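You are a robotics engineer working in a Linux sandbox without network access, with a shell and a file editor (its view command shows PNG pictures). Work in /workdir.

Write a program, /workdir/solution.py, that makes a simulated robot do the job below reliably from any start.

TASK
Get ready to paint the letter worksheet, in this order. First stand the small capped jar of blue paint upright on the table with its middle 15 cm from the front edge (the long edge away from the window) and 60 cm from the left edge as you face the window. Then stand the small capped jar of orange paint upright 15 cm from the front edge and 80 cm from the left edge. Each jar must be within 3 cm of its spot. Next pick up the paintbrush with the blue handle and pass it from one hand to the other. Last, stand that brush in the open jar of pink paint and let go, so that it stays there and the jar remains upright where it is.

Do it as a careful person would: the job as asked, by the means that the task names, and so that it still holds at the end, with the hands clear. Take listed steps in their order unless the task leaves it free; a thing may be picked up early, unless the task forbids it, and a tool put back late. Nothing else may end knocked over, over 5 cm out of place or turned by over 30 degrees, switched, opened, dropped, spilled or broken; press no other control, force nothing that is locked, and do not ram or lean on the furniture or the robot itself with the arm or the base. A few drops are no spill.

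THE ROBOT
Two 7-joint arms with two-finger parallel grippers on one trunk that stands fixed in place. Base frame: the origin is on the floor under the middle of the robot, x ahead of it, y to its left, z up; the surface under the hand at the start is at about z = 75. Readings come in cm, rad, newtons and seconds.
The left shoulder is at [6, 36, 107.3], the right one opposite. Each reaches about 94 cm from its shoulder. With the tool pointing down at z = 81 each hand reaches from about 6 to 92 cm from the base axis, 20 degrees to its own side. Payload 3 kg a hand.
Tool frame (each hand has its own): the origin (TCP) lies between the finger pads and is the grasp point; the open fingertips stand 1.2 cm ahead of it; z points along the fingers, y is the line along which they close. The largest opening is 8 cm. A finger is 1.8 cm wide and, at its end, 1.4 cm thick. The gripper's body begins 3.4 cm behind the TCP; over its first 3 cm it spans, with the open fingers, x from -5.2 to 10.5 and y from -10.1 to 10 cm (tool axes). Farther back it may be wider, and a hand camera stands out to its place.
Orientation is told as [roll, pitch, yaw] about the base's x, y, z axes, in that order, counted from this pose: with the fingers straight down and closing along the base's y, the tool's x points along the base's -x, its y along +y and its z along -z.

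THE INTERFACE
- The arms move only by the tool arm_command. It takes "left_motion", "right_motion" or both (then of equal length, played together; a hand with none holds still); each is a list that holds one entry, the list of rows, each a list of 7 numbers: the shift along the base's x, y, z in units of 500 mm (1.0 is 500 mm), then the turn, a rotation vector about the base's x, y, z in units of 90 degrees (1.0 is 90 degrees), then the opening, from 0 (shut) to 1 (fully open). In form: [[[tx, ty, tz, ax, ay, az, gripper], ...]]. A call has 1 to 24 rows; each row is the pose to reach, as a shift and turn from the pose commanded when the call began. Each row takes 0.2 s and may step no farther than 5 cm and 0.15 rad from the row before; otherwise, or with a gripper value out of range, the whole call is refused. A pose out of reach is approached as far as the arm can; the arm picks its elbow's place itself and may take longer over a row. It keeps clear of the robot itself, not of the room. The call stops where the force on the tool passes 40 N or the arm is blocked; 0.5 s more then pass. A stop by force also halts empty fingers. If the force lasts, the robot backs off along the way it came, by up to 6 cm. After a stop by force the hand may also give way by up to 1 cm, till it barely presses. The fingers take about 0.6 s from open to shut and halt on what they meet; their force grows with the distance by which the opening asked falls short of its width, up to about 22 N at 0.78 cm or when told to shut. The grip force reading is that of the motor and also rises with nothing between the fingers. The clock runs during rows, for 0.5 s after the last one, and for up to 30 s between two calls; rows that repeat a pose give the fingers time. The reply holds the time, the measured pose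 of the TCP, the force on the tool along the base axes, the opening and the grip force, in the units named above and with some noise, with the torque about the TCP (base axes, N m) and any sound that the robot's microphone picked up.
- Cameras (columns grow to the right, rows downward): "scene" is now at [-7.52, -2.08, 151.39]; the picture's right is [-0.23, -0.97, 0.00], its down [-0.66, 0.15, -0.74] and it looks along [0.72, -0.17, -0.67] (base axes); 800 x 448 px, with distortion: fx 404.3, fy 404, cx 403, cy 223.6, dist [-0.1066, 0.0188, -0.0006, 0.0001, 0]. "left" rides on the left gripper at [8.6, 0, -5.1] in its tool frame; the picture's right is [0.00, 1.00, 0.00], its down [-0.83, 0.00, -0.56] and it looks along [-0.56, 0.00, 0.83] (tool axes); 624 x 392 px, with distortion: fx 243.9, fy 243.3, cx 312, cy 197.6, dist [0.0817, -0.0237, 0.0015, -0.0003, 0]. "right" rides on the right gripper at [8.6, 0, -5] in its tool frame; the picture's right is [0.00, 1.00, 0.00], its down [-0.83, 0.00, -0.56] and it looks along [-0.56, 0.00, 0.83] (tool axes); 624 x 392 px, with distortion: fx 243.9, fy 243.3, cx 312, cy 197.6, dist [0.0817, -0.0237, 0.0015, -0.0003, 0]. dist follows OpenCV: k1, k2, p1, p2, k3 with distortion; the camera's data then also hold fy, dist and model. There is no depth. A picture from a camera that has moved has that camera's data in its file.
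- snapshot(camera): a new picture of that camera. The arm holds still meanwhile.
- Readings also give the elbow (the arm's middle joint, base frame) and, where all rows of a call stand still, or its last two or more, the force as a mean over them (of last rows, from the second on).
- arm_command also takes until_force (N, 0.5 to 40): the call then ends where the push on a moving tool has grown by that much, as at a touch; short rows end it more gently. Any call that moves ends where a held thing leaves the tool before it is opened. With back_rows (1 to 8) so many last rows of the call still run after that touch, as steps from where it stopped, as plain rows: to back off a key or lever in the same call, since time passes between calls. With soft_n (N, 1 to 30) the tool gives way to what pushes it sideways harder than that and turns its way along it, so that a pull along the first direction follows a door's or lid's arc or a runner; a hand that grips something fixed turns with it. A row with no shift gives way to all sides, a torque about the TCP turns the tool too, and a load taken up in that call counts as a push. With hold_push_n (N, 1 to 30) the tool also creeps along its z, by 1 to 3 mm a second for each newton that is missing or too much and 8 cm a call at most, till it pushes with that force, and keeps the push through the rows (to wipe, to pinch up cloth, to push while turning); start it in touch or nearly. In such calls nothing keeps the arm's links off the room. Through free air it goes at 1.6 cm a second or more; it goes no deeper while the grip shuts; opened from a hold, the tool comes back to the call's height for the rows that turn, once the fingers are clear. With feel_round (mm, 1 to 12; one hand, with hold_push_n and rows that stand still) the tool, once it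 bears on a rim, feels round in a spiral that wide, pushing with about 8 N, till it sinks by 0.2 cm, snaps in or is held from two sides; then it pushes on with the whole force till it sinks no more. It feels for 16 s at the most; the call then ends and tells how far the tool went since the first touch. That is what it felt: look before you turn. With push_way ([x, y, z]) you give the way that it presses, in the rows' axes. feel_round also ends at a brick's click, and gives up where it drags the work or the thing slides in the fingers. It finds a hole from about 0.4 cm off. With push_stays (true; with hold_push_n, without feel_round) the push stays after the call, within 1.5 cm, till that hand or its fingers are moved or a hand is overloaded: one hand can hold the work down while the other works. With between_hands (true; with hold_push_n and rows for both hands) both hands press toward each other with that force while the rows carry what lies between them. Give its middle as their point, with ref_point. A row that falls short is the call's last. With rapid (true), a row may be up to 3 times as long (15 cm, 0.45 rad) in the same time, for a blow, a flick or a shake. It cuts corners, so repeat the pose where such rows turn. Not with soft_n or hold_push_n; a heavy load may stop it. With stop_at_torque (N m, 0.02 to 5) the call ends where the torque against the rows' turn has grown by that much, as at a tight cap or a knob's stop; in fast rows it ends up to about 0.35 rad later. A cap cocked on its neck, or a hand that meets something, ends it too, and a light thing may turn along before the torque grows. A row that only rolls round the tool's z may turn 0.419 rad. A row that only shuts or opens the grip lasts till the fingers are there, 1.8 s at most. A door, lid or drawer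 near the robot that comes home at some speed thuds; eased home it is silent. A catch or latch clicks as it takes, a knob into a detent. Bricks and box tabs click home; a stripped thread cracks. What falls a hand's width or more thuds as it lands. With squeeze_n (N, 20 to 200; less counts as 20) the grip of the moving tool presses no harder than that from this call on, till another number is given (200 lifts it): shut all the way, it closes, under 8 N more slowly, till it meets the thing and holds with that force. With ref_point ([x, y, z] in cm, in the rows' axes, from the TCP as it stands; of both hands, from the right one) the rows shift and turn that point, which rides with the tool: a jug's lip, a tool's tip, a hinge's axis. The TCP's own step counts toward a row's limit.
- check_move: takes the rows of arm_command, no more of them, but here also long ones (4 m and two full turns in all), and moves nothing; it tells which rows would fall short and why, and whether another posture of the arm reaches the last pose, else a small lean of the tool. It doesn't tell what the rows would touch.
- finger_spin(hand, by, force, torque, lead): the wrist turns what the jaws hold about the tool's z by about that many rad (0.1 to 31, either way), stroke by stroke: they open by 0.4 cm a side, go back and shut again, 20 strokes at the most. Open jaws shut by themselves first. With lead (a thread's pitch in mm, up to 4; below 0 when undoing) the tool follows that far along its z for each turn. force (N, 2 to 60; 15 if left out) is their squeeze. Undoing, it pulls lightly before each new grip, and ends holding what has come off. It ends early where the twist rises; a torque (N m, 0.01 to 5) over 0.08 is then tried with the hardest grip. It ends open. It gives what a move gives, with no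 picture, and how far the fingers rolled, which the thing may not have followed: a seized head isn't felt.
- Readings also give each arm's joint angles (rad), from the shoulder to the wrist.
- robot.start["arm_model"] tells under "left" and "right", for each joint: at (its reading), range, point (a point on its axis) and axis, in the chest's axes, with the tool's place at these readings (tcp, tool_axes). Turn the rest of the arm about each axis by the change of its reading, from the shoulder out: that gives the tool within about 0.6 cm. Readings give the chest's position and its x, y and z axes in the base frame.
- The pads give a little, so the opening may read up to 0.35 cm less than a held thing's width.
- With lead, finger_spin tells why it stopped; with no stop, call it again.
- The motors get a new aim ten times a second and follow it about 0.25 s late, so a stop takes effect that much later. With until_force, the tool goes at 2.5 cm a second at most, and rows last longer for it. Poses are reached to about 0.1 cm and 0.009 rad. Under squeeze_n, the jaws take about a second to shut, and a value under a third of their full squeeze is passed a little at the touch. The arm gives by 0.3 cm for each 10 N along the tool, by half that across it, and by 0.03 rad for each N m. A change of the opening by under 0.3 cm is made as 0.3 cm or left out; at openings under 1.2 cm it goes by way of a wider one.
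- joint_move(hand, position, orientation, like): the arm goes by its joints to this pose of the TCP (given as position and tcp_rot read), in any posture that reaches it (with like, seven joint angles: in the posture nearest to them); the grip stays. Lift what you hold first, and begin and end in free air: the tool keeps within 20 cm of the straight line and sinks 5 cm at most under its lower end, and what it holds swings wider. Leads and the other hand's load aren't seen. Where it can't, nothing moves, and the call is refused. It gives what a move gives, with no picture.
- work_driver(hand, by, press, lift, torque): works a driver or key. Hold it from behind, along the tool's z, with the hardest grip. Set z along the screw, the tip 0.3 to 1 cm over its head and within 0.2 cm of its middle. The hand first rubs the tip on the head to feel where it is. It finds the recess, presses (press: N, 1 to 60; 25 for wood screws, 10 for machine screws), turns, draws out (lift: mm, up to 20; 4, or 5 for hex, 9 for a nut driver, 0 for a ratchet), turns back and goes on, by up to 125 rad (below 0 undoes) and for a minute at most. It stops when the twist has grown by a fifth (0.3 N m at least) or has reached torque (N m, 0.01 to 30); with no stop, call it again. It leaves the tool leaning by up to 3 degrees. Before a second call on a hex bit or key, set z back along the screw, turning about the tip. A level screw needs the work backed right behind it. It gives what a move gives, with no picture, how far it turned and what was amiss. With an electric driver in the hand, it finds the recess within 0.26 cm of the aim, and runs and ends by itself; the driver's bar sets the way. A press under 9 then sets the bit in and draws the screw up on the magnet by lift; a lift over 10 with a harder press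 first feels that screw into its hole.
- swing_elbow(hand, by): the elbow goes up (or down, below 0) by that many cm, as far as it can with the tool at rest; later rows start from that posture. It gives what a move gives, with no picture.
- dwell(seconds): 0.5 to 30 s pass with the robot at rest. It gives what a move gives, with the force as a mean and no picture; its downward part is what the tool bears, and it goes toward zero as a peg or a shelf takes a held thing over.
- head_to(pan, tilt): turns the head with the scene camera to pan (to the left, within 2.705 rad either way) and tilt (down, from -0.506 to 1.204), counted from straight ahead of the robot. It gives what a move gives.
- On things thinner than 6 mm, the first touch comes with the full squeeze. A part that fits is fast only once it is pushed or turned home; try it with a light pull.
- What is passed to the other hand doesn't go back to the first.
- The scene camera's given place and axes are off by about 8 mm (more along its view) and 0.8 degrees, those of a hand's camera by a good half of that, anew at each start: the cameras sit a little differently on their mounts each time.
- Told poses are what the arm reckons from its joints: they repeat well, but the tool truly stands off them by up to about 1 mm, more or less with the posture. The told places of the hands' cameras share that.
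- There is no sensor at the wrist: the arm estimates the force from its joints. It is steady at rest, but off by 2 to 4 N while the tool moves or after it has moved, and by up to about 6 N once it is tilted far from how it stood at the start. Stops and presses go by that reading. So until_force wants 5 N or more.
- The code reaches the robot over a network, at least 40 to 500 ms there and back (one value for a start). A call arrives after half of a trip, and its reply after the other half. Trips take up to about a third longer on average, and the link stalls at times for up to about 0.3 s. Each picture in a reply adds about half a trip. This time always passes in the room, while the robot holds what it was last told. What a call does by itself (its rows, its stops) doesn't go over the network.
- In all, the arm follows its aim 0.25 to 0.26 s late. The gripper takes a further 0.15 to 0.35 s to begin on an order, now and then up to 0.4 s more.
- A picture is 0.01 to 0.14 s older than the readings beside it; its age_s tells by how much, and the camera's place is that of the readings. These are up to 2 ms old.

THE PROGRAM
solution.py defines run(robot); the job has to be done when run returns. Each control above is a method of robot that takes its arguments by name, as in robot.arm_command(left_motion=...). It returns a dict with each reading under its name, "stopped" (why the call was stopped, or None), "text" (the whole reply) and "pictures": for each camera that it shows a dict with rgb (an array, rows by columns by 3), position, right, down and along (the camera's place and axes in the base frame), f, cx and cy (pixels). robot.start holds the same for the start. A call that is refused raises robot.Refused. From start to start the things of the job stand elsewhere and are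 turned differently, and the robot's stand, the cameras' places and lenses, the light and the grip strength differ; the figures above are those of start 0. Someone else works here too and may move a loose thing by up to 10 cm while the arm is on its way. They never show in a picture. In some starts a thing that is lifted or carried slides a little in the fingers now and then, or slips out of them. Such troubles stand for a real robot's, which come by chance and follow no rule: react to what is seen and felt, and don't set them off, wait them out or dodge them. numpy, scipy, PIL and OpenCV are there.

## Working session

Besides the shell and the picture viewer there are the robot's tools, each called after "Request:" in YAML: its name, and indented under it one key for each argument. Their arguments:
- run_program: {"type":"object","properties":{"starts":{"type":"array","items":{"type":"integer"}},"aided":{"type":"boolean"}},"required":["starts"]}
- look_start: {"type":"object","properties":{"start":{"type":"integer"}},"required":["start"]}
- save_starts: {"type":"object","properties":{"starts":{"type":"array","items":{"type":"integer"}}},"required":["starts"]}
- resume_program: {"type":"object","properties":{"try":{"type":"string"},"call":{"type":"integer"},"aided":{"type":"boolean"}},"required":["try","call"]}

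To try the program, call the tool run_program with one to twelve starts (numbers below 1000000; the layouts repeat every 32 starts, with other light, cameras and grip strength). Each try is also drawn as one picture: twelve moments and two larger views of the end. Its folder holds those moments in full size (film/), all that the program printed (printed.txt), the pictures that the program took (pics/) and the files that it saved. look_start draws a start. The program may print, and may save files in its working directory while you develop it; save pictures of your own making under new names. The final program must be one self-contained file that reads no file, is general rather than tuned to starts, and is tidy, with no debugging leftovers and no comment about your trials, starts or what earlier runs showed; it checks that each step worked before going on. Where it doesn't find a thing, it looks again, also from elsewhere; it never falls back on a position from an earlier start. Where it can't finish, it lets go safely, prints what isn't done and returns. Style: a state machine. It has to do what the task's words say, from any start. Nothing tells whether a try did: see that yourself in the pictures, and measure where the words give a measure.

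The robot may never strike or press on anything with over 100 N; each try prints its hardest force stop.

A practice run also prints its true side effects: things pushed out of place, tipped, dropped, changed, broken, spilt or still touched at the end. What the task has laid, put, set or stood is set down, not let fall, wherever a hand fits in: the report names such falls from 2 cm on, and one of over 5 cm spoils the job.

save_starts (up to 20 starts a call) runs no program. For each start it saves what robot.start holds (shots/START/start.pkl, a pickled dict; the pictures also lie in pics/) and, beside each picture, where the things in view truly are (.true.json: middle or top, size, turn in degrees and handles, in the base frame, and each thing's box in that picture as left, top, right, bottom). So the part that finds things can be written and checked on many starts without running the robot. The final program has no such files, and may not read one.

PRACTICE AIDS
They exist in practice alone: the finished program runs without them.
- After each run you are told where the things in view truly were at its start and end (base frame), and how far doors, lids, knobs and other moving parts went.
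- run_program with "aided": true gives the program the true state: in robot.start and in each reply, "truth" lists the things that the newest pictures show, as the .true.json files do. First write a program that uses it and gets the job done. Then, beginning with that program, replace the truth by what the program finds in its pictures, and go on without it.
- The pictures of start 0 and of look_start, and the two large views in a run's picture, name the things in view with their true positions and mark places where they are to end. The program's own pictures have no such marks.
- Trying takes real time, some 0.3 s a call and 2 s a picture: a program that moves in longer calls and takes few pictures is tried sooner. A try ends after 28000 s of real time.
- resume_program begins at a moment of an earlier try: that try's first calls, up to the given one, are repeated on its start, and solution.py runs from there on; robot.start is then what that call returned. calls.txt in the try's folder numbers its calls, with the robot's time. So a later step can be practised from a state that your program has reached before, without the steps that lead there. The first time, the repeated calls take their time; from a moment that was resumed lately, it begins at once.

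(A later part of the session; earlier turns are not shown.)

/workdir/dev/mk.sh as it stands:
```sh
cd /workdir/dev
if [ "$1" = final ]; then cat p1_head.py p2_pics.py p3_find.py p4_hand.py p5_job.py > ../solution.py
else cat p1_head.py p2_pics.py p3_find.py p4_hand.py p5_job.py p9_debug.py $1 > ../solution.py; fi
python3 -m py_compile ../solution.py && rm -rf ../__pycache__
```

```bash
cd /workdir/dev; sh mk.sh final; wc /workdir/solution.py; awk 'length>120' /workdir/solution.py; cat /workdir/solution.py | sed -n 1,420p
```

```text
 1412  8538 70564 /workdir/solution.py
"""Get ready to paint: set out the blue and the orange jar, pass the blue brush from the right
hand to the left, and stand it in the open jar of pink paint.

Lengths are in cm and angles in rad, in the robot's base frame. The file has four parts:
pictures, finders, hands, and the job's state machine.
"""
import contextlib
import itertools
from collections import Counter, namedtuple

import cv2
import numpy as np
from scipy.optimize import least_squares
from scipy.spatial.transform import Rotation

# The job: each jar's spot as (from the front edge, from the left edge).
SPOTS = {"blue": (15.0, 60.0), "orange": (15.0, 80.0)}
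SPOT_TOLERANCE = 1.8

# The things.
TABLE_HEIGHT = 75.0
JAR_HEIGHT, JAR_RADIUS = 3.72, 1.53
GLASS_HEIGHT, GLASS_RADIUS = 9.1, 3.9
MOUTH_HEIGHT, MOUTH_RADIUS, JAR_FLOOR = 3.58, 1.02, 0.35
HANDLE_LENGTH, HEAD_LENGTH, BRUSH_RADIUS = 14.7, 3.75, 0.3
BRUSH_LENGTH = HANDLE_LENGTH + HEAD_LENGTH
WOOD = np.array([170.0, 143.0, 109.0])

# The robot.
FINGER_REACH, FINGER_THICKNESS, FULL_GAP = 1.2, 1.4, 8.0
EMPTY_GAP = 0.05
WRIST, WRIST_OFFSET = 20.7, 8.8    # the wrist's centre lies behind the TCP and beside the tool's axis
CAMERA_OFFSET = np.array([8.6, 0.0, -5.05])
SHOULDER = {"left": np.array([6.0, 36.0, 107.3]), "right": np.array([6.0, -36.0, 107.3])}
PARK = {"left": (40.0, 48.0, 102.0), "right": (42.0, -46.0, 102.0)}
SIDE = {"left": 1.0, "right": -1.0}
TOOL_DOWN = np.diag([-1.0, 1.0, -1.0])
X, Y, UP = np.eye(3)


def unit(v):
    return np.asarray(v, float) / np.linalg.norm(v)


def heading(angle):
    return np.array([np.cos(angle), np.sin(angle), 0.0])


def angle_of(v):
    return float(np.arctan2(v[1], v[0]))


def level(point, z):
    return np.array([point[0], point[1], z], float)


def apart(a, b):
    """Distance of two points as seen from above."""
    return float(np.hypot(a[0] - b[0], a[1] - b[1]))


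def corners(*spans):
    return np.array(list(itertools.product(*spans)), float)


# ------------------------------------------------------------------------------------ pictures

class Plane:
    """A raster on a plane in space; rows run along `down` and columns along `across`."""

    def __init__(self, middle, size, step, down=X, across=Y):
        self.step, self.axes = step, np.array([down, across], float)
        self.shape = (int(size[0] / step) | 1, int(size[1] / step) | 1)
        self.origin = np.asarray(middle, float) - (np.array(self.shape) // 2) @ self.axes * step

    def point(self, cell):
        return self.origin + np.asarray(cell, float) @ self.axes * self.step

    def cell(self, point):
        return (np.asarray(point, float) - self.origin) @ self.axes.T / self.step

    def points(self):
        return self.point(np.moveaxis(np.indices(self.shape), 0, -1))


class View:
    """A colour-balanced picture with its camera, corrected for how that sits on its mount."""

    def __init__(self, camera, picture):
        self.camera = camera
        self.rgb = self.balanced(np.asarray(picture["rgb"], np.float32))
        u, _, vt = np.linalg.svd(np.array([picture[k] for k in ("right", "down", "along")], float))
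        self.told_axes, self.told_place = u @ vt, np.array(picture["position"], float)
        self.focus = np.array([picture["f"], picture.get("fy", picture["f"])], float)
        self.centre = np.array([picture["cx"], picture["cy"]], float)
        self.distortion = np.array(picture.get("dist", np.zeros(5)), float)
        self.clear = np.ones(self.rgb.shape[:2], np.uint8)
        self.clear[:4] = self.clear[-2:] = self.clear[:, :2] = self.clear[:, -2:] = 0
        self.correct(np.zeros(6))

    @staticmethod
    def balanced(rgb):
        sample = rgb[::4, ::4].reshape(-1, 3)
        r, g, b = sample.T
        wood = (r > 80) & (r < 250) & (r > 1.15 * b) & (g > 1.05 * b) & (r > g) & (r < 1.5 * g)
        if wood.mean() < 0.03:
            return rgb
        return (rgb * (WOOD / np.median(sample[wood], axis=0))).astype(np.float32)

    def correct(self, error):
        """Apply a mount error: a shift and a rotation vector, both in the camera's axes."""
        self.place = self.told_place + error[:3] @ self.told_axes
        self.axes = Rotation.from_rotvec(error[3:]).as_matrix().T @ self.told_axes

    def project(self, points):
        local = (np.asarray(points, float) - self.place) @ self.axes.T
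        depth = np.maximum(local[..., 2], 1e-6)
        x, y = np.clip(local[..., 0] / depth, -9, 9), np.clip(local[..., 1] / depth, -9, 9)
        k1, k2, p1, p2, k3 = self.distortion
        r2 = np.minimum(x * x + y * y, 2.6)
        radial = 1 + r2 * (k1 + r2 * (k2 + r2 * k3))
        pixels = np.stack([x * radial + 2 * p1 * x * y + p2 * (r2 + 2 * x * x),
                           y * radial + 2 * p2 * x * y + p1 * (r2 + 2 * y * y)], axis=-1)
        pixels[local[..., 2] <= 0] = -9
        return pixels * self.focus + self.centre

    def hide(self, points, margin):
        """Mark the pixels that a convex body covers as blind."""
        if ((points - self.place) @ self.axes[2]).min() > 0.5:
            outline = cv2.convexHull(self.project(points).astype(np.int32))
            cv2.fillPoly(self.clear, [outline], 0)
            cv2.polylines(self.clear, [outline], True, 0, 2 * margin)

    def sample(self, points, image=None):
        """Colours (or the values of `image`) at a grid of points, and which of them are in sight."""
        pixels = self.project(points).astype(np.float32)
        seen = cv2.remap(self.clear, pixels, None, cv2.INTER_NEAREST) > 0
        return cv2.remap(self.rgb if image is None else image, pixels, None, cv2.INTER_LINEAR), seen

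    def steep(self, points, slant):
        """Which points are looked down on with at most this ratio of distance to height."""
        offset = self.place - points
        return np.linalg.norm(offset, axis=-1) < slant * offset[..., 2]


def shared_marks(views, plane, reach):
    """Marks on the table that two views both show: (view, view, ray, ray), in camera axes."""
    half, rim = 9, 9 + reach
    points, maps, marks = plane.points(), [], []
    for view in views:
        rgb, seen = view.sample(points)
        lab = cv2.cvtColor(np.clip(rgb / 255, 0, 1), cv2.COLOR_RGB2Lab) * np.float32([2.5, 1.5, 1.5])
        detail = cv2.GaussianBlur(lab, (0, 0), 1.2) - cv2.GaussianBlur(lab, (0, 0), 4)
        usable = (seen & view.steep(points, 1.9)).astype(np.uint8)
        usable = cv2.erode(usable, np.ones((2 * half + 5,) * 2, np.uint8))
        usable[:rim] = usable[-rim:] = usable[:, :rim] = usable[:, -rim:] = 0
        maps.append((detail, usable))
    for i, j in itertools.combinations(range(len(views)), 2):
        (first, usable), (second, also_usable) = maps[i], maps[j]
        spots = cv2.goodFeaturesToTrack(np.clip(first[..., 0] - 0.5 * first[..., 2], -12, 12), 120,
                                        0.03, 12, mask=usable & also_usable, blockSize=9)
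        for c, r in [] if spots is None else spots[:, 0].astype(int):
            likeness = cv2.matchTemplate(second[r - rim:r + rim + 1, c - rim:c + rim + 1],
                                         first[r - half:r + half + 1, c - half:c + half + 1],
                                         cv2.TM_CCOEFF_NORMED)
            _, best, _, (dc, dr) = cv2.minMaxLoc(likeness)
            if best < 0.8 or not (0 < dc < 2 * reach and 0 < dr < 2 * reach):
                continue
            w = likeness[dr - 1:dr + 2, dc - 1:dc + 2].astype(float)
            slope = np.array([w[2, 1] - w[0, 1], w[1, 2] - w[1, 0]]) / 2
            twist = (w[0, 2] + w[2, 0] - w[0, 0] - w[2, 2]) / 4
            bend = np.array([[2 * w[1, 1] - w[0, 1] - w[2, 1], twist],
                             [twist, 2 * w[1, 1] - w[1, 0] - w[1, 2]]])
            if np.linalg.eigvalsh(bend)[0] > 0.02:
                twin = np.linalg.solve(bend, slope) + [r + dr - reach, c + dc - reach]
                marks.append((i, j, *views[i].axes @ (plane.point((r, c)) - views[i].place),
                              *views[j].axes @ (plane.point(twin) - views[j].place)))
    return np.array(marks).reshape(-1, 8)


def calibrate(views, middle):
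    """Fit the hand cameras' mount errors and the table's height, so that all views agree on where
    the marks on the table are. Returns (errors by hand, height), or None if they don't agree."""
    spread = np.r_[np.tile([0.5, 0.5, 0.7, 0.01, 0.01, 0.01], 2), 0.3]
    fit = np.zeros(13)

    def mismatch(x):
        for view in views:
            view.correct(x[:6] if view.camera == "left" else x[6:12])
        places, axes = np.array([v.place for v in views]), np.array([v.axes for v in views])
        hits = []
        for index, rays in ((marks[:, 0].astype(int), marks[:, 2:5]),
                            (marks[:, 1].astype(int), marks[:, 5:8])):
            rays = np.einsum("ni,nij->nj", rays, axes[index])
            length = (TABLE_HEIGHT + x[12] - places[index, 2]) / rays[:, 2]
            hits.append(places[index, :2] + rays[:, :2] * length[:, None])
        return hits[0] - hits[1]

    mismatch_scales = {15: (1.0, 0.6, 0.4, 0.3, 0.2, 0.2), 4: (0.2, 0.1, 0.06, 0.06)}
    for reach, scales in mismatch_scales.items():
        marks = shared_marks(views, Plane(level(middle, TABLE_HEIGHT + fit[12]), (72, 100), 0.15), reach)
        if len(marks) < 100:
            return None
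        for scale in scales:
            weight = 1 / (1 + (mismatch(fit) ** 2).sum(axis=1, keepdims=True) / scale ** 2)
            fit = least_squares(lambda x: np.r_[(mismatch(x) * weight).ravel() / 0.15, x / spread],
                                fit, x_scale=spread).x
        misses = np.linalg.norm(mismatch(fit), axis=1)
    if np.median(misses) > 0.15:
        return None
    return {"left": fit[:6], "right": fit[6:12]}, TABLE_HEIGHT + fit[12]


# ------------------------------------------------------------------------------------- finders

Brush = namedtuple("Brush", "tip way")      # the bristles' tip, and the way from there to the handle's end
Jar = namedtuple("Jar", "middle axis")      # the axis points from the bottom to the cap
Handle = namedtuple("Handle", "neck end neck_seen end_seen")
Edge = namedtuple("Edge", "normal offset")  # normal . point - offset is the distance from a table's edge


def ring_mean(image, step, inner, outer, sector=None):
    """Mean of an image over a ring round each cell, or over one eighth of that ring."""
    n = int(outer / step) + 2
    rows, columns = np.mgrid[-n:n + 1, -n:n + 1] * step
    radius = np.hypot(rows, columns)
    kernel = np.clip((outer - radius) / step + 0.5, 0, 1) * np.clip((radius - inner) / step + 0.5, 0, 1)
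    if sector is not None:
        kernel *= np.cos(np.arctan2(rows, columns) - sector * np.pi / 4) > 0.92
    return cv2.filter2D(image.astype(np.float32), -1, (kernel / kernel.sum()).astype(np.float32),
                        borderType=cv2.BORDER_CONSTANT)


def peak(plane, score, allowed):
    """The point of the highest allowed score, finer than the raster, or None."""
    if not allowed.any():
        return None
    r, c = np.unravel_index(np.where(allowed, score, -np.inf).argmax(), score.shape)
    window = np.s_[max(r - 3, 0):r + 4, max(c - 3, 0):c + 4]
    weight = np.maximum(score[window] - 0.8 * score[window].max(), 0) + 1e-9
    return plane.point([(weight * index[window]).sum() / weight.sum() for index in np.indices(score.shape)])


def paint(rgb, colour):
    """Which pixels have this paint's colour."""
    r, g, b = np.moveaxis(rgb, -1, 0)
    if colour == "blue":
        return b - np.maximum(r, g) > 14
    if colour == "orange":
        return (r - g > 42) & (g - b > 0.2 * (r - g)) & (g - b < 0.85 * (r - g))
    return (r - g > 35) & (b - g > 0.2 * (r - g)) & (r > b)


def find_cap(view, colour, middle, size):
    """Middle of the top of a standing capped jar, at the height of `middle`: a black ring round a
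    label that is part cream, part the paint's colour."""
    plane = Plane(middle, size, 0.1)
    points = plane.points()
    rgb, seen = view.sample(points)
    value, low = rgb.max(axis=-1), rgb.min(axis=-1)
    tinted = ring_mean(paint(rgb, colour) & (value > 90), plane.step, -1, 1.15)
    cream = ring_mean((low > 115) & (low > 0.72 * value), plane.step, -1, 1.15)
    allowed = (tinted > 0.3) & (cream > 0.15) & view.steep(points, 2.0)
    allowed &= ring_mean(seen, plane.step, -1, 1.5) > 0.99
    if not allowed.any():
        return None
    value = np.minimum(value, 170)
    steps = np.array([ring_mean(value, plane.step, 0.85, 1.15, k) - ring_mean(value, plane.step, 1.28, 1.48, k)
                      for k in range(8)])
    score = steps.mean(axis=0)
    return peak(plane, score, allowed & (score > 28) & (np.sort(steps, axis=0)[1] > 10))


def find_lying_jar(views, colour, middle, size):
    """A capped jar on its side, its axis at the height of `middle`. Round each patch of the paint's colour,
    a black cap, a shoulder of paint and a body that hides the wood are tried in all places and directions."""
    plane, pictures = Plane(middle, size, 0.2), []
    for view in views:
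        rgb = cv2.GaussianBlur(view.rgb, (0, 0), 0.7)
        painted = paint(rgb, colour)
        black = (rgb.max(axis=-1) < 95) & (np.ptp(rgb, axis=-1) < 18) & ~painted
        pictures.append(np.dstack([black, painted, ~black & ~wood_like(rgb)]).astype(np.float32))
    points, patches = plane.points(), 1.0
    for view, picture in zip(views, pictures):
        values = view.sample(points, picture)[0] * view.steep(points, 1.8)[..., None]
        black, painted = (ring_mean(values[..., k], plane.step, -1, 2.0) for k in (0, 1))
        patches = np.minimum(patches, np.minimum(black, painted))
    zones = ((0.75, 1.25, 1.7), (0.0, 0.2, 0.4), (-1.6, -1.05, -0.5))
    along, across = corners(np.ravel(zones), np.linspace(-0.95, 0.95, 9)).T

    def fit(seed, angles, reach, step):
        places = Plane(seed, (2 * reach,) * 2, step).points().reshape(-1, 1, 3)
        axes, scores = np.array([heading(angle) for angle in angles]), []
        for axis in axes:
            shares = []
            for view, picture in zip(views, pictures):
                aside = unit(np.cross(view.place - seed, axis))
                skin = np.outer(across, aside) + np.outer(np.sqrt(1 - across ** 2), np.cross(axis, aside))
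                values, seen = view.sample(places + np.outer(along, axis) + JAR_RADIUS * skin, picture)
                values = (values * seen[..., None]).reshape(len(places), 3, -1, 3).mean(axis=2)
                cap, shoulder, body = values[:, 0, 0], values[:, 1, 1], values[:, 2] @ [0.0, 0.3, 0.2]
                shares.append(np.sqrt(cap * shoulder) * (0.6 + body))
            scores.append((np.mean(shares, axis=0) + np.min(shares, axis=0)) / 2)
        scores = np.array(scores)
        weight = np.maximum(scores - 0.96 * scores.max(), 0) + 1e-12
        return scores.max(), Jar(weight.sum(axis=0) @ places[:, 0] / weight.sum(), unit(weight.sum(axis=1) @ axes))

    for _ in range(3):
        seed = peak(plane, patches, patches > 0.07)
        if seed is None:
            break
        patches[np.linalg.norm(points - seed, axis=-1) < 3.0] = 0
        _, jar = fit(seed, np.arange(0, 2 * np.pi, np.pi / 12), 2.5, 0.25)
        score, jar = fit(jar.middle, angle_of(jar.axis) + np.linspace(-0.4, 0.4, 13), 0.6, 0.1)
        if score > 0.5:
            return jar
    return None


def find_capped_jar(views, colour, middle, size):
    """A capped jar on the table at `middle`. It stands if two views agree on its cap at the proper height."""
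    caps = [find_cap(view, colour, middle + JAR_HEIGHT * UP, size) for view in views]
    for a, b in itertools.combinations([cap for cap in caps[::-1] if cap is not None], 2):
        if apart(a, b) < 0.5:
            return Jar((a + b) / 2 - JAR_HEIGHT / 2 * UP, UP)
    return find_lying_jar(views, colour, middle + JAR_RADIUS * UP, size) if len(views) > 2 else None


def find_glass(views, middle, size):
    """Middle of the water glass's rim, at the height of `middle`: a thin dark ring, pieced together
    from the parts that the views show."""
    plane = Plane(middle, size, 0.15)
    points, dark, looks = plane.points(), 0.0, 0.0
    for view in views:
        lines = cv2.morphologyEx(view.rgb.mean(axis=-1), cv2.MORPH_BLACKHAT, np.ones((7, 7), np.uint8))
        lines, seen = view.sample(points, np.clip((lines - 8) / 25, 0, 1))
        seen &= view.steep(points, 2.6)
        dark, looks = dark + lines * seen, looks + seen

    def darkness(radius, sector):
        ring = (plane.step, radius - 0.15, radius + 0.15, sector)
        return ring_mean(dark, *ring) / np.maximum(ring_mean(looks, *ring), 1)
    steps = [darkness(GLASS_RADIUS, k) - np.maximum(darkness(GLASS_RADIUS - 0.7, k), darkness(GLASS_RADIUS + 0.7, k))
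             for k in range(8)]
    score = np.sort(steps, axis=0)[1:6].mean(axis=0)
    return peak(plane, score, score > 0.1)


def find_mouth(view, middle, size):
    """Middle of the pink jar's mouth, at the height of `middle`: a light pink rim round darker pink."""
    plane = Plane(middle, size, 0.08)
    points = plane.points()
    rgb, seen = view.sample(points)
    pink = paint(rgb, "pink")
    allowed = (ring_mean(pink, plane.step, -1, 1.2) > 0.65) & view.steep(points, 2.2)
    allowed &= ring_mean(seen, plane.step, -1, 1.4) > 0.99
    if not allowed.any():
        return None
    light = np.minimum(rgb.mean(axis=-1), 165)
    steps = np.array([ring_mean(light, plane.step, 1.04, 1.26, k) - ring_mean(light, plane.step, 0.66, 0.92, k)
                      for k in range(8)])
    score = steps.mean(axis=0)
    allowed &= score * ring_mean(pink, plane.step, 1.0, 1.2) > 25
    return peak(plane, score, allowed & (np.sort(steps, axis=0)[1] > 10))


def shows_pink_jar(view, mouth):
    """Whether a view from the side shows pink over `mouth` and over the side of a jar that stands under it."""
    def pink_share(plane):
        rgb, seen = view.sample(plane.points())
        return (paint(rgb, "pink") & seen).mean()
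    side = Plane(mouth - 0.55 * MOUTH_HEIGHT * UP, (3.0, 2.0), 0.1, UP, unit(np.cross(UP, mouth - view.place)))
    return pink_share(Plane(mouth, (1.9, 1.9), 0.1)) > 0.68 and pink_share(side) > 0.45


def blueness(rgb):
    """How far blue outweighs red and green, relative to the brightness."""
    return 160 * (rgb[..., 2] - np.maximum(rgb[..., 0], rgb[..., 1])) / (rgb.max(axis=-1) + 50)


def longest_blue_line(view, plane):
    """Middle and direction, on the plane, of the longest straight run of thin blue pixels."""
    rgb, seen = view.sample(plane.points())
    blue = cv2.GaussianBlur(blueness(rgb), (0, 0), 0.1 / plane.step)
    disc = cv2.getStructuringElement(cv2.MORPH_ELLIPSE, (int(1.5 / plane.step) | 1,) * 2)
    ridge = cv2.morphologyEx(blue, cv2.MORPH_TOPHAT, disc)
    cells = np.argwhere(seen & (blue > 9) & (ridge > 12)) * plane.step
    if len(cells) < 20:
        return None
    cells = cells[::len(cells) // 1500 + 1]
    most, best = 0, None
    for a, b in cells[np.random.default_rng(0).integers(len(cells), size=(600, 2))]:
        if 2.0 < np.linalg.norm(b - a) < HANDLE_LENGTH + 1:
            way = unit(b - a)
            along, aside = (cells - (a + b) / 2) @ way, (cells - a) @ [-way[1], way[0]]
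            members = (abs(aside) < 0.35) & (abs(along) < 0.7 * HANDLE_LENGTH)
            length = 0.25 * len(np.unique(np.floor(along[members] / 0.25)))
            if length > most:
                most, best = length, cells[members]
    if most < 5.0:
        return None
    way = np.linalg.svd(best - best.mean(axis=0), full_matrices=False)[2][0]
    return plane.point(best.mean(axis=0) / plane.step), way @ plane.axes


def best_run(gain):
    """First and last index of the stretch with the greatest sum."""
    total = np.r_[0.0, np.cumsum(gain)]
    last = int((total - np.minimum.accumulate(total)).argmax())
    return int(total[:last + 1].argmin()), last - 1


def trace_handle(view, plane, way_hint=None):
    """The blue handle as it shows on a plane. Without a hint of the way from the brush's head to
    the handle's end, its taper and the head beyond it tell which end is which."""
    line = longest_blue_line(view, plane)
    if line is None:
        return None
    (middle, way), normal = line, np.cross(*plane.axes)
    for _ in range(3):
```

```bash
sed -n 420,900p /workdir/solution.py
```

```text
    for _ in range(3):
        strip = Plane(middle, (44, 2.0), 0.05, way, np.cross(normal, way))
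        rgb, seen = view.sample(strip.points())
        rgb, mid = cv2.GaussianBlur(rgb, (0, 0), 1.5), strip.shape[1] // 2
        seen = seen[:, mid - 6:mid + 7].all(axis=1)
        blue = blueness(rgb)
        ground = np.linspace(blue[:, :5].mean(axis=1), blue[:, -5:].mean(axis=1), strip.shape[1]).T
        above = np.maximum(blue - ground, 0)
        core, contrast = blue[:, mid - 4:mid + 5].max(axis=1), above[:, mid - 4:mid + 5].max(axis=1)
        sure = seen & (core > 9) & (contrast > 12)
        if not sure.any():
            return None
        first, last = best_run(np.where(seen, np.where(core > 0.3 * np.median(core[sure]), 1.0, -1.0), -0.05))
        rows = np.flatnonzero(sure[first:last + 1]) + first
        if len(rows) * strip.step < 3.0:
            return None
        weight = np.maximum(above[rows] - 0.5 * contrast[rows, None], 0)
        centres = weight @ np.arange(strip.shape[1]) / weight.sum(axis=1)
        fit = np.polyfit(rows, centres, 1)
        for _ in range(3):
            fit = np.polyfit(rows, centres, 1, w=1 / (1 + (centres - np.polyval(fit, rows)) ** 2))
        ends = [strip.point((r, np.polyval(fit, r))) for r in (first, last)]
        middle, way = (ends[0] + ends[1]) / 2, unit(ends[1] - ends[0])
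    if way_hint is None:
        taper = np.polyfit(rows * strip.step, np.log(np.maximum(core[rows] * above[rows].sum(axis=1), 1)), 1)[0]
        stands_out = seen * np.linalg.norm(rgb[:, mid] - (rgb[:, 2] + rgb[:, -3]) / 2, axis=1)
        beyond = stands_out[last + 16:last + 71].sum() - stands_out[max(first - 70, 0):max(first - 15, 0)].sum()
        head_last = np.clip(taper / 0.08, -1, 1) + np.clip(beyond / 2500, -1, 1) > 0
    else:
        head_last = way @ way_hint < 0
    neck, end, step = (last, first, -1) if head_last else (first, last, 1)
    ridge = seen * (core - ground.max(axis=1))
    while 0 < end < len(seen) - 1 and ridge[end + step] > 0.33 * np.median(contrast[rows]):
        end += step
    in_sight = [10 <= r < len(seen) - 10 and seen[r - 10:r + 11].all() for r in (neck, end)]
    return Handle(*(strip.point((r, np.polyval(fit, r))) for r in (neck, end)), *in_sight)


def find_brush_near(view, expected, normal, by_end=False):
    """The blue brush in the plane through the expected one, placed by its handle's neck or end."""
    across = unit(np.cross(normal, expected.way))
    plane = Plane(expected.tip + 11 * expected.way, (36, 30), 0.07, expected.way, across)
    handle = trace_handle(view, plane, expected.way)
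    if handle is None or not (handle.end_seen if by_end else handle.neck_seen):
        return None
    way = unit(handle.end - handle.neck)
    return Brush(handle.end - BRUSH_LENGTH * way if by_end else handle.neck - HEAD_LENGTH * way, way)


def shows_standing_brush(view, mouth):
    """Whether a view from the side shows the pink jar under `mouth`, and the blue handle rising from it."""
    facing = Plane(mouth + 7 * UP, (26, 30), 0.07, UP, unit(np.cross(UP, mouth - view.place)))
    handle = trace_handle(view, facing, UP)
    return (handle is not None and np.linalg.norm(handle.neck - mouth) < 2.5 and handle.end[2] > mouth[2] + 6
            and shows_pink_jar(view, mouth))


def find_resting_brush(views, plane):
    """The blue brush, on the table or propped on something, fitted to how three views show its handle."""
    handles = [trace_handle(view, plane) for view in views]
    if len(handles) < 3 or None in handles:
        return None
    hint = sum(unit(handle.end - handle.neck) for handle in handles)
    handles = [trace_handle(view, plane, hint) for view in views]
    places = np.array([view.place for view in views])[:, None]
    shown, whole = np.array([handle[:2] for handle in handles]), np.array([handle[2:] for handle in handles])
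    rays = (shown - places) / np.linalg.norm(shown - places, axis=-1, keepdims=True)

    def misses(ends):
        """By how much the lines of sight miss the handle, and its ends along it."""
        normals = np.cross(rays, ends[1] - ends[0])
        normals /= np.linalg.norm(normals, axis=-1, keepdims=True)
        return ((ends - places) * normals).sum(axis=-1), ((ends - places) * np.cross(normals, rays)).sum(axis=-1)

    def residuals(x):
        aside, along = misses(x.reshape(2, 3))
        return np.r_[aside.ravel() / 0.08, along[whole] / 0.3, (np.linalg.norm(x[3:] - x[:3]) - HANDLE_LENGTH) / 0.1]

    fit = shown.mean(axis=0).ravel()
    for loss in ("soft_l1", "cauchy"):
        fit = least_squares(residuals, fit, loss=loss).x
    ends = fit.reshape(2, 3)
    aside, along = misses(ends)
    heights = ends[:, 2] - plane.origin[2]
    if abs(aside).max() > 0.3 or (whole & (abs(along) < 0.6)).sum() < 3 or heights.min() < -0.8:
        return None
    ends[:, 2] -= heights if heights.max() < 0.45 else np.minimum(heights, 0)
    way = unit(ends[1] - ends[0])
    return Brush(ends[0] - HEAD_LENGTH * way, way)


def wood_like(rgb):
    r, g, b = np.moveaxis(rgb, -1, 0) + 1
    return (r > 95) & (r > 1.04 * g) & (r < 1.36 * g) & (g > 1.1 * b) & (g < 1.62 * b)


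def find_edge(views, height, outward, start, sweep):
    """The table's edge that is met by going `outward` from `start`, sought over `sweep` to both sides."""
    along = np.cross(UP, outward)
    plane = Plane(level(start, height) + 20 * outward, (40, 2 * sweep), 0.1, outward, along)
    grid, found = plane.points(), []
    for view in views:
        rgb, seen = view.sample(grid)
        seen &= view.steep(grid, 2.2)
        rgb = cv2.blur(rgb, (7, 3))
        warmth = rgb[..., 0] + (rgb[..., 0] - rgb[..., 2])
        drop = np.zeros_like(warmth)
        drop[3:-3] = warmth[:-6] - warmth[6:]
        for c in range(5, plane.shape[1] - 5, 5):
            wood = wood_like(rgb[:, c]) & (rgb[:, c, 0] > 110)
            for r in np.flatnonzero(drop[:, c] > 35):
                if (25 <= r < plane.shape[0] - 15 and drop[r, c] == drop[r - 5:r + 6, c].max()
                        and seen[r - 25:r + 15, c].all() and wood[r - 25:r - 4].mean() > 0.8
                        and warmth[r + 4:r + 15, c].max() < 0.85 * np.median(warmth[r - 25:r - 4, c])
                        and rgb[r + 4:r + 15, c].mean() < rgb[r - 25:r - 4, c].mean()):
                    found.append((r, c))
    if len(found) < 40:
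        return None
    found = np.array(found, float)

    def on_best_line(slope):
        offsets = np.maximum(found[:, 0] - slope * found[:, 1] + 200, 0)
        return abs(offsets - np.convolve(np.bincount(offsets.astype(int)), np.ones(5), "same").argmax()) < 3

    members = max(map(on_best_line, np.arange(-0.2, 0.201, 0.01)), key=np.sum)
    if members.sum() < 40 or np.ptp(found[members, 1]) * plane.step < 20:
        return None
    line = np.polyfit(found[members, 1], found[members, 0], 1)
    a, b = (plane.point((np.polyval(line, c), c)) for c in (0, plane.shape[1]))
    normal = np.cross(UP, unit(b - a))
    return Edge(normal, normal @ a)


def clutter(view):
    """A picture of what is neither bare wood nor a sheet of paper."""
    rgb = cv2.GaussianBlur(view.rgb, (0, 0), 0.8)
    r, g, b = np.moveaxis(rgb, -1, 0) + 1
    pale = (rgb.min(axis=-1) > 85) & (rgb.min(axis=-1) > 0.83 * rgb.max(axis=-1))
    labels = cv2.connectedComponents(cv2.erode(pale.astype(np.uint8), np.ones((3, 3), np.uint8)))[1]
    large = np.bincount(labels.ravel()) > 4000
    large[0] = False
    paper = cv2.morphologyEx(large[labels].astype(np.uint8), cv2.MORPH_CLOSE, np.ones((7, 7), np.uint8))
    paper = cv2.dilate(paper, np.ones((7, 7), np.uint8)) > 0
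    bare = (r > 95) & (r > 1.07 * g) & (r < 1.38 * g) & (g > 1.08 * b) & (g < 1.62 * b)
    bare |= paper & (rgb.min(axis=-1) > 70) & (rgb.min(axis=-1) > 0.72 * rgb.max(axis=-1))
    things = cv2.morphologyEx((~bare).astype(np.uint8), cv2.MORPH_OPEN, np.ones((3, 3), np.uint8))
    things = cv2.morphologyEx(things, cv2.MORPH_CLOSE, np.ones((5, 5), np.uint8))
    gaps = cv2.connectedComponents(1 - things, connectivity=4)[1]
    return ((things > 0) | (np.bincount(gaps.ravel())[gaps] < 500)).astype(np.float32)


class Obstacles:
    """What stands on the table round the thing to be gripped, as maps of low things, jar-high things
    and the glass. A cell is taken at some height if every view shows a thing there."""

    TOPS = (2.0, JAR_HEIGHT + 0.5, GLASS_HEIGHT + 1.0)

    def __init__(self, views, glass, table, thing, radius):
        """The thing is given as the two ends of its middle line and its radius."""
        self.plane, self.table = Plane(level(np.mean(thing, axis=0), table), (44, 44), 0.07), table
        points, pictures = self.plane.points(), [clutter(view) for view in views]

        def taken(*heights):
            samples = [view.sample(points + height * UP, picture)
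                       for view, picture in zip(views, pictures) for height in heights]
            return sum(things * seen for things, seen in samples) > 0.8 * sum(seen for _, seen in samples)

        own = self.near(points, *thing)
        low = np.any([taken(height) for height in np.arange(0.3, 1.6, 0.3)], axis=0)
        maps = [self.large_parts(low & (own > 1.3 * radius + 0.4)) | (own < radius),
                self.large_parts(taken(1.5, 2.3, 3.1) & (own > 1.3 * radius + 0.4)),
                np.zeros_like(low) if glass is None else self.near(points, glass, glass) < GLASS_RADIUS + 0.7]
        self.distances = [(self.depth(~cells) - self.depth(cells)) for cells in maps]

    @staticmethod
    def near(points, start, end):
        """Distances, seen from above, from the line between two points."""
        offsets, line = (points - start)[..., :2], (end - start)[:2]
        return np.linalg.norm(offsets - np.clip(offsets @ line / (line @ line + 1e-9), 0, 1)[..., None] * line, axis=-1)

    def large_parts(self, cells):
        """The map without specks, which are stains on the table."""
        labels = cv2.connectedComponents(cells.astype(np.uint8))[1]
        return cells & (np.bincount(labels.ravel())[labels] * self.plane.step ** 2 > 2.2)

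    def depth(self, cells):
        return np.minimum(cv2.distanceTransform(cells.astype(np.uint8), cv2.DIST_L2, 5), 200) * self.plane.step

    def room(self, points):
        """The least distance, seen from above, from the points to things that reach their height."""
        rows, columns = np.clip(np.rint(self.plane.cell(points)).astype(int), 0, self.plane.shape[0] - 1).T
        return min(distance[rows, columns][points[:, 2] < self.table + top].min(initial=9.0)
                   for distance, top in zip(self.distances, self.TOPS))


# --------------------------------------------------------------------------------------- hands

class Setback(Exception):
    """A step did not work out; the state machine looks again and goes on from what it sees."""


class Slipped(Setback):
    """The held thing has left the fingers."""

    def __init__(self, hand):
        super().__init__(f"the {hand.name} hand lost the {hand.load}")
        self.thing, self.place = hand.load, hand.place


class Stuck(Setback):
    """The arm has come to the end of a joint."""

    def __init__(self, hand):
        super().__init__(f"the {hand.name} hand fell short of its pose")
        self.hand = hand


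def tool_axes(yaw, tilt=(0.0, 0.0)):
    """Tool axes (columns) for fingers that point down, turned by `yaw`, then by the rotation vector `tilt`."""
    turn = Rotation.from_rotvec([tilt[0], tilt[1], 0.0]) * Rotation.from_rotvec([0.0, 0.0, yaw])
    return turn.as_matrix() @ TOOL_DOWN


def yaw_and_tilt(axes):
    turn = Rotation.from_matrix(axes @ TOOL_DOWN)
    quaternion = turn.as_quat()
    yaw = 2 * np.arctan2(quaternion[2], quaternion[3])
    return yaw, (turn * Rotation.from_rotvec([0.0, 0.0, -yaw])).as_rotvec()[:2]


def leaning(azimuth, angle):
    """The tilt that swings downward fingers toward the azimuth."""
    return angle * np.array([np.sin(azimuth), -np.cos(azimuth)])


def axes_from(x, z):
    z = unit(z)
    y = unit(np.cross(z, x))
    return np.column_stack([np.cross(y, z), y, z])


def aligned(held_way, way, closing):
    """Tool axes that turn a way given in tool axes into `way`, with the fingers closing along `closing`."""
    return axes_from(closing, way) @ axes_from(Y, held_way).T


def gripper_outline(opening):
    """Points on the fingers and on the near faces of the gripper's body and camera, in tool axes."""
    fingers = [(x, side * (opening / 2 + share * thickness), z)
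               for z, thickness in ((FINGER_REACH, FINGER_THICKNESS), (-0.5, 1.5), (-2.0, 2.1))
               for x in (-0.9, 0.0, 0.9) for share in np.linspace(0, 1, 5) for side in (1, -1)]
    return np.r_[fingers, corners((-5.2, -2.5, 0.0, 3.3), np.linspace(-10, 10, 11), (-3.4,)),
                 corners((5.5, 8.0, 10.5), (-2.4, 0.0, 2.4), (-3.4,))]


class Link:
    """The connection to the robot, its newest readings and its hands."""

    def __init__(self, robot):
        self.robot, self.readings = robot, robot.start
        self.hands = [Hand(self, "left"), Hand(self, "right")]

    def call(self, control, **arguments):
        try:
            reply = getattr(self.robot, control)(**arguments)
        except self.robot.Refused as refusal:
            raise Setback(f"{control} was refused: {refusal}") from None
        if "left_position" in reply:
            self.readings = reply
        return reply


class Hand:
    """One arm with its gripper and camera."""

    ROLL_RANGE = (-3.55, 1.98)
    STRETCH = 69.5
    RESTING_POSTURE = (-0.3, -0.5, 0.0, 2.7, 0.0, 0.9, -0.3)

    def __init__(self, link, name):
        self.link, self.name = link, name
        self.mount_error = np.zeros(6)
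        self.opening = self.gap
        self.load = None

    @property
    def place(self):
        return np.array(self.link.readings[self.name + "_position"], float)

    @property
    def axes(self):
        return Rotation.from_euler("xyz", self.link.readings[self.name + "_tcp_rot"]).as_matrix() @ TOOL_DOWN

    @property
    def gap(self):
        return float(self.link.readings[self.name + "_finger_gap"])

    def bearing(self, place):
        return angle_of(place - SHOULDER[self.name])

    def forearm_side(self, place, axes):
        """About the direction, across the tool, in which the forearm leaves the wrist."""
        offset = place - WRIST * axes[:, 2] - SHOULDER[self.name]
        droop = np.arccos(min(self.stretch(place, axes) / 75, 1)) - np.arcsin(unit(offset)[2])
        forearm = np.cos(min(droop, 1.0)) * unit(level(offset, 0.0)) - np.sin(min(droop, 1.0)) * UP
        return (forearm @ axes[:, 2]) * axes[:, 2] - forearm

    def roll(self, place, axes):
        """About the angle that the last joint has in this pose."""
        roll = SIDE[self.name] * angle_of(self.forearm_side(place, axes) @ axes)
        lowest = np.mean(self.ROLL_RANGE) - np.pi
        return (roll - lowest) % (2 * np.pi) + lowest

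    def stretch(self, place, axes):
        """The least distance from shoulder to wrist that this pose allows."""
        offset = place - WRIST * axes[:, 2] - SHOULDER[self.name]
        ahead = offset @ axes[:, 2]
        return float(np.hypot(ahead, np.sqrt(max(offset @ offset - ahead ** 2, 0)) - WRIST_OFFSET))

    def reaches(self, place, axes):
        """Whether the pose is in reach without the wrist flipping over."""
        return (self.ROLL_RANGE[0] < self.roll(place, axes) < self.ROLL_RANGE[1]
                and 24 < self.stretch(place, axes) < self.STRETCH
                and self.forearm_side(place, axes) @ heading(self.bearing(place)) < -0.12)

    def path(self, place, axes, pivot):
        """Pose as a function of progress; the pivot goes straight and the last joint stays in range."""
        here, now = self.place, self.axes
        (yaw, tilt), (last_yaw, last_tilt) = yaw_and_tilt(now), yaw_and_tilt(axes)
        goal = place - axes @ pivot
        expected = (SIDE[self.name] * (self.roll(goal, axes) - self.link.readings[self.name + "_joint angles"][6])
                    + self.bearing(goal) - self.bearing(here))
        if np.trace(now.T @ axes) > 2.98:
            expected = 0.0
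        turn = (last_yaw - yaw - expected + np.pi) % (2 * np.pi) - np.pi + expected
        start = here + now @ pivot

        def pose(share):
            turned = tool_axes(yaw + share * turn, tilt + share * (last_tilt - tilt))
            return start + share * (place - start) - turned @ pivot, turned
        return pose

    def rows(self, poses, base):
        return [[*map(float, (place - base[0]) / 50),
                 *map(float, Rotation.from_matrix(axes @ base[1].T).as_rotvec() / (np.pi / 2)),
                 float(np.clip(self.opening / FULL_GAP, 0, 1))] for place, axes in poses]

    def send(self, rows, **options):
        """Play rows; returns why they were stopped, or None."""
        stopped = self.link.call("arm_command", **{self.name + "_motion": [rows]}, **options)["stopped"]
        for hand in self.link.hands:
            if hand.load and (hand.gap < EMPTY_GAP or (hand is self and "left the tool" in (stopped or ""))):
                slip, hand.load = Slipped(hand), None
                raise slip
        return stopped

    def move(self, place, axes=None, pivot=(0, 0, 0), opening=None, pace=1.0):
        """Bring the pivot, a point in tool axes, smoothly to `place`."""
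        place, pivot = np.asarray(place, float), np.asarray(pivot, float)
        axes = self.axes if axes is None else axes
        self.opening = self.opening if opening is None else opening
        for _ in range(2):
            self.keep_elbow_up()
            pose = self.path(place, axes, pivot)
            probes = [pose(share) for share in np.linspace(0, 1, 13)]
            effort = max(max(np.linalg.norm(b[0] - a[0]) / 4.5, Rotation.from_matrix(b[1] @ a[1].T).magnitude() / 0.14)
                         for a, b in zip(probes, probes[1:]))
            count = max(int(np.ceil(1.5 * 12 * effort / pace)), 2)
            calls = int(np.ceil(count / 24))
            for call in range(calls):
                progress = np.linspace(0, 1, int(np.ceil(count / calls)) + 1)[1:]
                shares = (call + progress ** 2 * (3 - 2 * progress)) / calls
                stopped = self.send(self.rows(map(pose, shares), pose(call / calls)))
                if stopped:
                    raise Setback(f"the {self.name} hand was stopped: {stopped}")
            if (np.linalg.norm(self.place + self.axes @ pivot - place) < 0.3
                    and Rotation.from_matrix(self.axes @ axes.T).magnitude() < 0.03):
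                return
        raise Stuck(self)

    def feel(self, shift, step):
        """Go straight, by `step` a row, till something is touched. Returns whether it was."""
        count = int(np.ceil(np.linalg.norm(shift) / step))
        stride = np.asarray(shift, float) / count
        while count > 0:
            poses = [(k * stride, TOOL_DOWN) for k in range(1, min(count, 24) + 1)]
            if self.send(self.rows(poses, (np.zeros(3), TOOL_DOWN)), until_force=5.5):
                return True
            count -= 24
        return False

    def grip(self, opening):
        self.opening, self.load = opening, None
        self.send(self.rows([(np.zeros(3), TOOL_DOWN)] * 2, (np.zeros(3), TOOL_DOWN)))

    def keep_elbow_up(self):
        shoulder = SHOULDER[self.name]
        sideways = unit(np.cross(UP, self.place - WRIST * self.axes[:, 2] - shoulder))
        if abs((self.link.readings[self.name + "_elbow"] - shoulder) @ sideways) > 15:
            self.link.call("swing_elbow", hand=self.name, by=30)

    def unwind(self):
        """Go up as far as the joints allow, and from there by the joints to the resting posture."""
        with contextlib.suppress(Stuck):
            self.move(level(self.place, max(self.place[2], PARK[self.name][2])), pace=0.5)
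        self.link.call("joint_move", hand=self.name, position=list(PARK[self.name]), orientation=[0.0, 0.0, 0.0],
                       like=list(self.RESTING_POSTURE))

    def finger(self, side, gap):
        """Corners of a finger, in tool axes."""
        inner = gap / 2
        return np.r_[corners((-0.9, 0.9), (inner, inner + FINGER_THICKNESS), (FINGER_REACH,)),
                     corners((-1.05, 1.05), (inner, inner + 2.7), (-4.0,))] * [1, side, 1]

    def view(self, picture):
        view = View(self.name, picture)
        view.correct(self.mount_error)
        for hand, side in itertools.product(self.link.hands, (1, -1)):
            if hand is self or side * (view.place - hand.place) @ hand.axes[:, 1] > 0:
                fingers = hand.place + hand.finger(side, hand.gap) @ hand.axes.T
                view.hide(fingers, 4 if self.mount_error.any() else 25)
        return view

    def look(self):
        return self.view(self.link.call("snapshot", camera=self.name)["pictures"][self.name])


# ----------------------------------------------------------------------------------------- job

# A pose to grip in and what speaks against it; `turned` are axes that the hand takes there afterward.
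Grasp = namedtuple("Grasp", "place axes opening cost turned", defaults=[None])

MIDDLE = np.array([60.0, 0.0, TABLE_HEIGHT])
SURVEY = {"left": [((45, 58, 100), 0.9, (0, 0)), ((48, 14, 100), -1.57, (0, 0)), ((58, 10, 98), -2.8, (0, 0)),
                   ((60, 12, 96), -0.8, (0.3, 0.3)), ((56, 12, 96), 0.0, (0, 0))],
          "right": [((48, -10, 100), 1.57, (0, 0)), ((58, -8, 98), 2.8, (0, 0)),
                    ((60, -8, 96), 0.8, (-0.3, 0.3)), ((54, -8, 96), 0.0, (0, 0))]}
LOOKOUTS = [(45, 10), (68, 15), (68, -12), (45, -22), (45, 35)]
CLOSE_LOOKS = (0.9, -0.7, -2.3, -1.4, 0.2, 1.6)    # turns of the hand from the arm's line
HOVER = 13.0                    # height of the TCP over the table for close looks and for travel
LIFT = JAR_HEIGHT + 0.6
JAR_GRIP_HEIGHT, JAR_OPENING = 2.6, 4.6
PITCH_TO_LYING_JAR, RIGHTING_TURN = 0.75, 1.25    # as far as the table lets the hand lean; the jar rocks up the rest
HANDOVER, HANDOVER_AZIMUTH, END_GRIP = (46.0, -20.0), 1.26, 2.4
ENTRY_SLANT, RESTING_SLANT = 0.2, 0.5    # of the brush in the jar
PATIENCE = 8


def in_hand(hand, brush):
    """A gripped brush in tool axes; it lies midway between the fingers."""
    flat = np.array([1.0, 0.0, 1.0])
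    return Brush((brush.tip - hand.place) @ hand.axes * flat, unit(brush.way @ hand.axes * flat))


def in_room(hand, held):
    return Brush(hand.place + hand.axes @ held.tip, hand.axes @ held.way)


class Job:
    """The state machine. Each state is a method that does one step, checks it and returns the next
    state. A step that goes wrong raises Setback, which leads to `recover`."""

    def __init__(self, robot):
        self.link = Link(robot)
        self.left, self.right = self.link.hands
        self.views = [hand.view(robot.start["pictures"][hand.name]) for hand in self.link.hands]
        self.table, self.spots = TABLE_HEIGHT, None
        self.last_seen = {}
        self.jar = self.brush = self.held = self.obstacles = self.grasp = self.delivery = None
        self.failed_grasps, self.set_down, self.jar_moves = [], set(), 0
        self.done = dict.fromkeys(["survey", "blue jar", "orange jar", "pass", "brush in jar", "check"], False)
        self.setbacks, self.trouble = Counter(), None

    def run(self):
        state = self.choose
        while state:
            try:
                state = state()
            except (Setback, ValueError) as setback:    # a fit that breaks down raises ValueError
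                print(f"{state.__name__}: {setback}")
                if isinstance(setback, Slipped):
```

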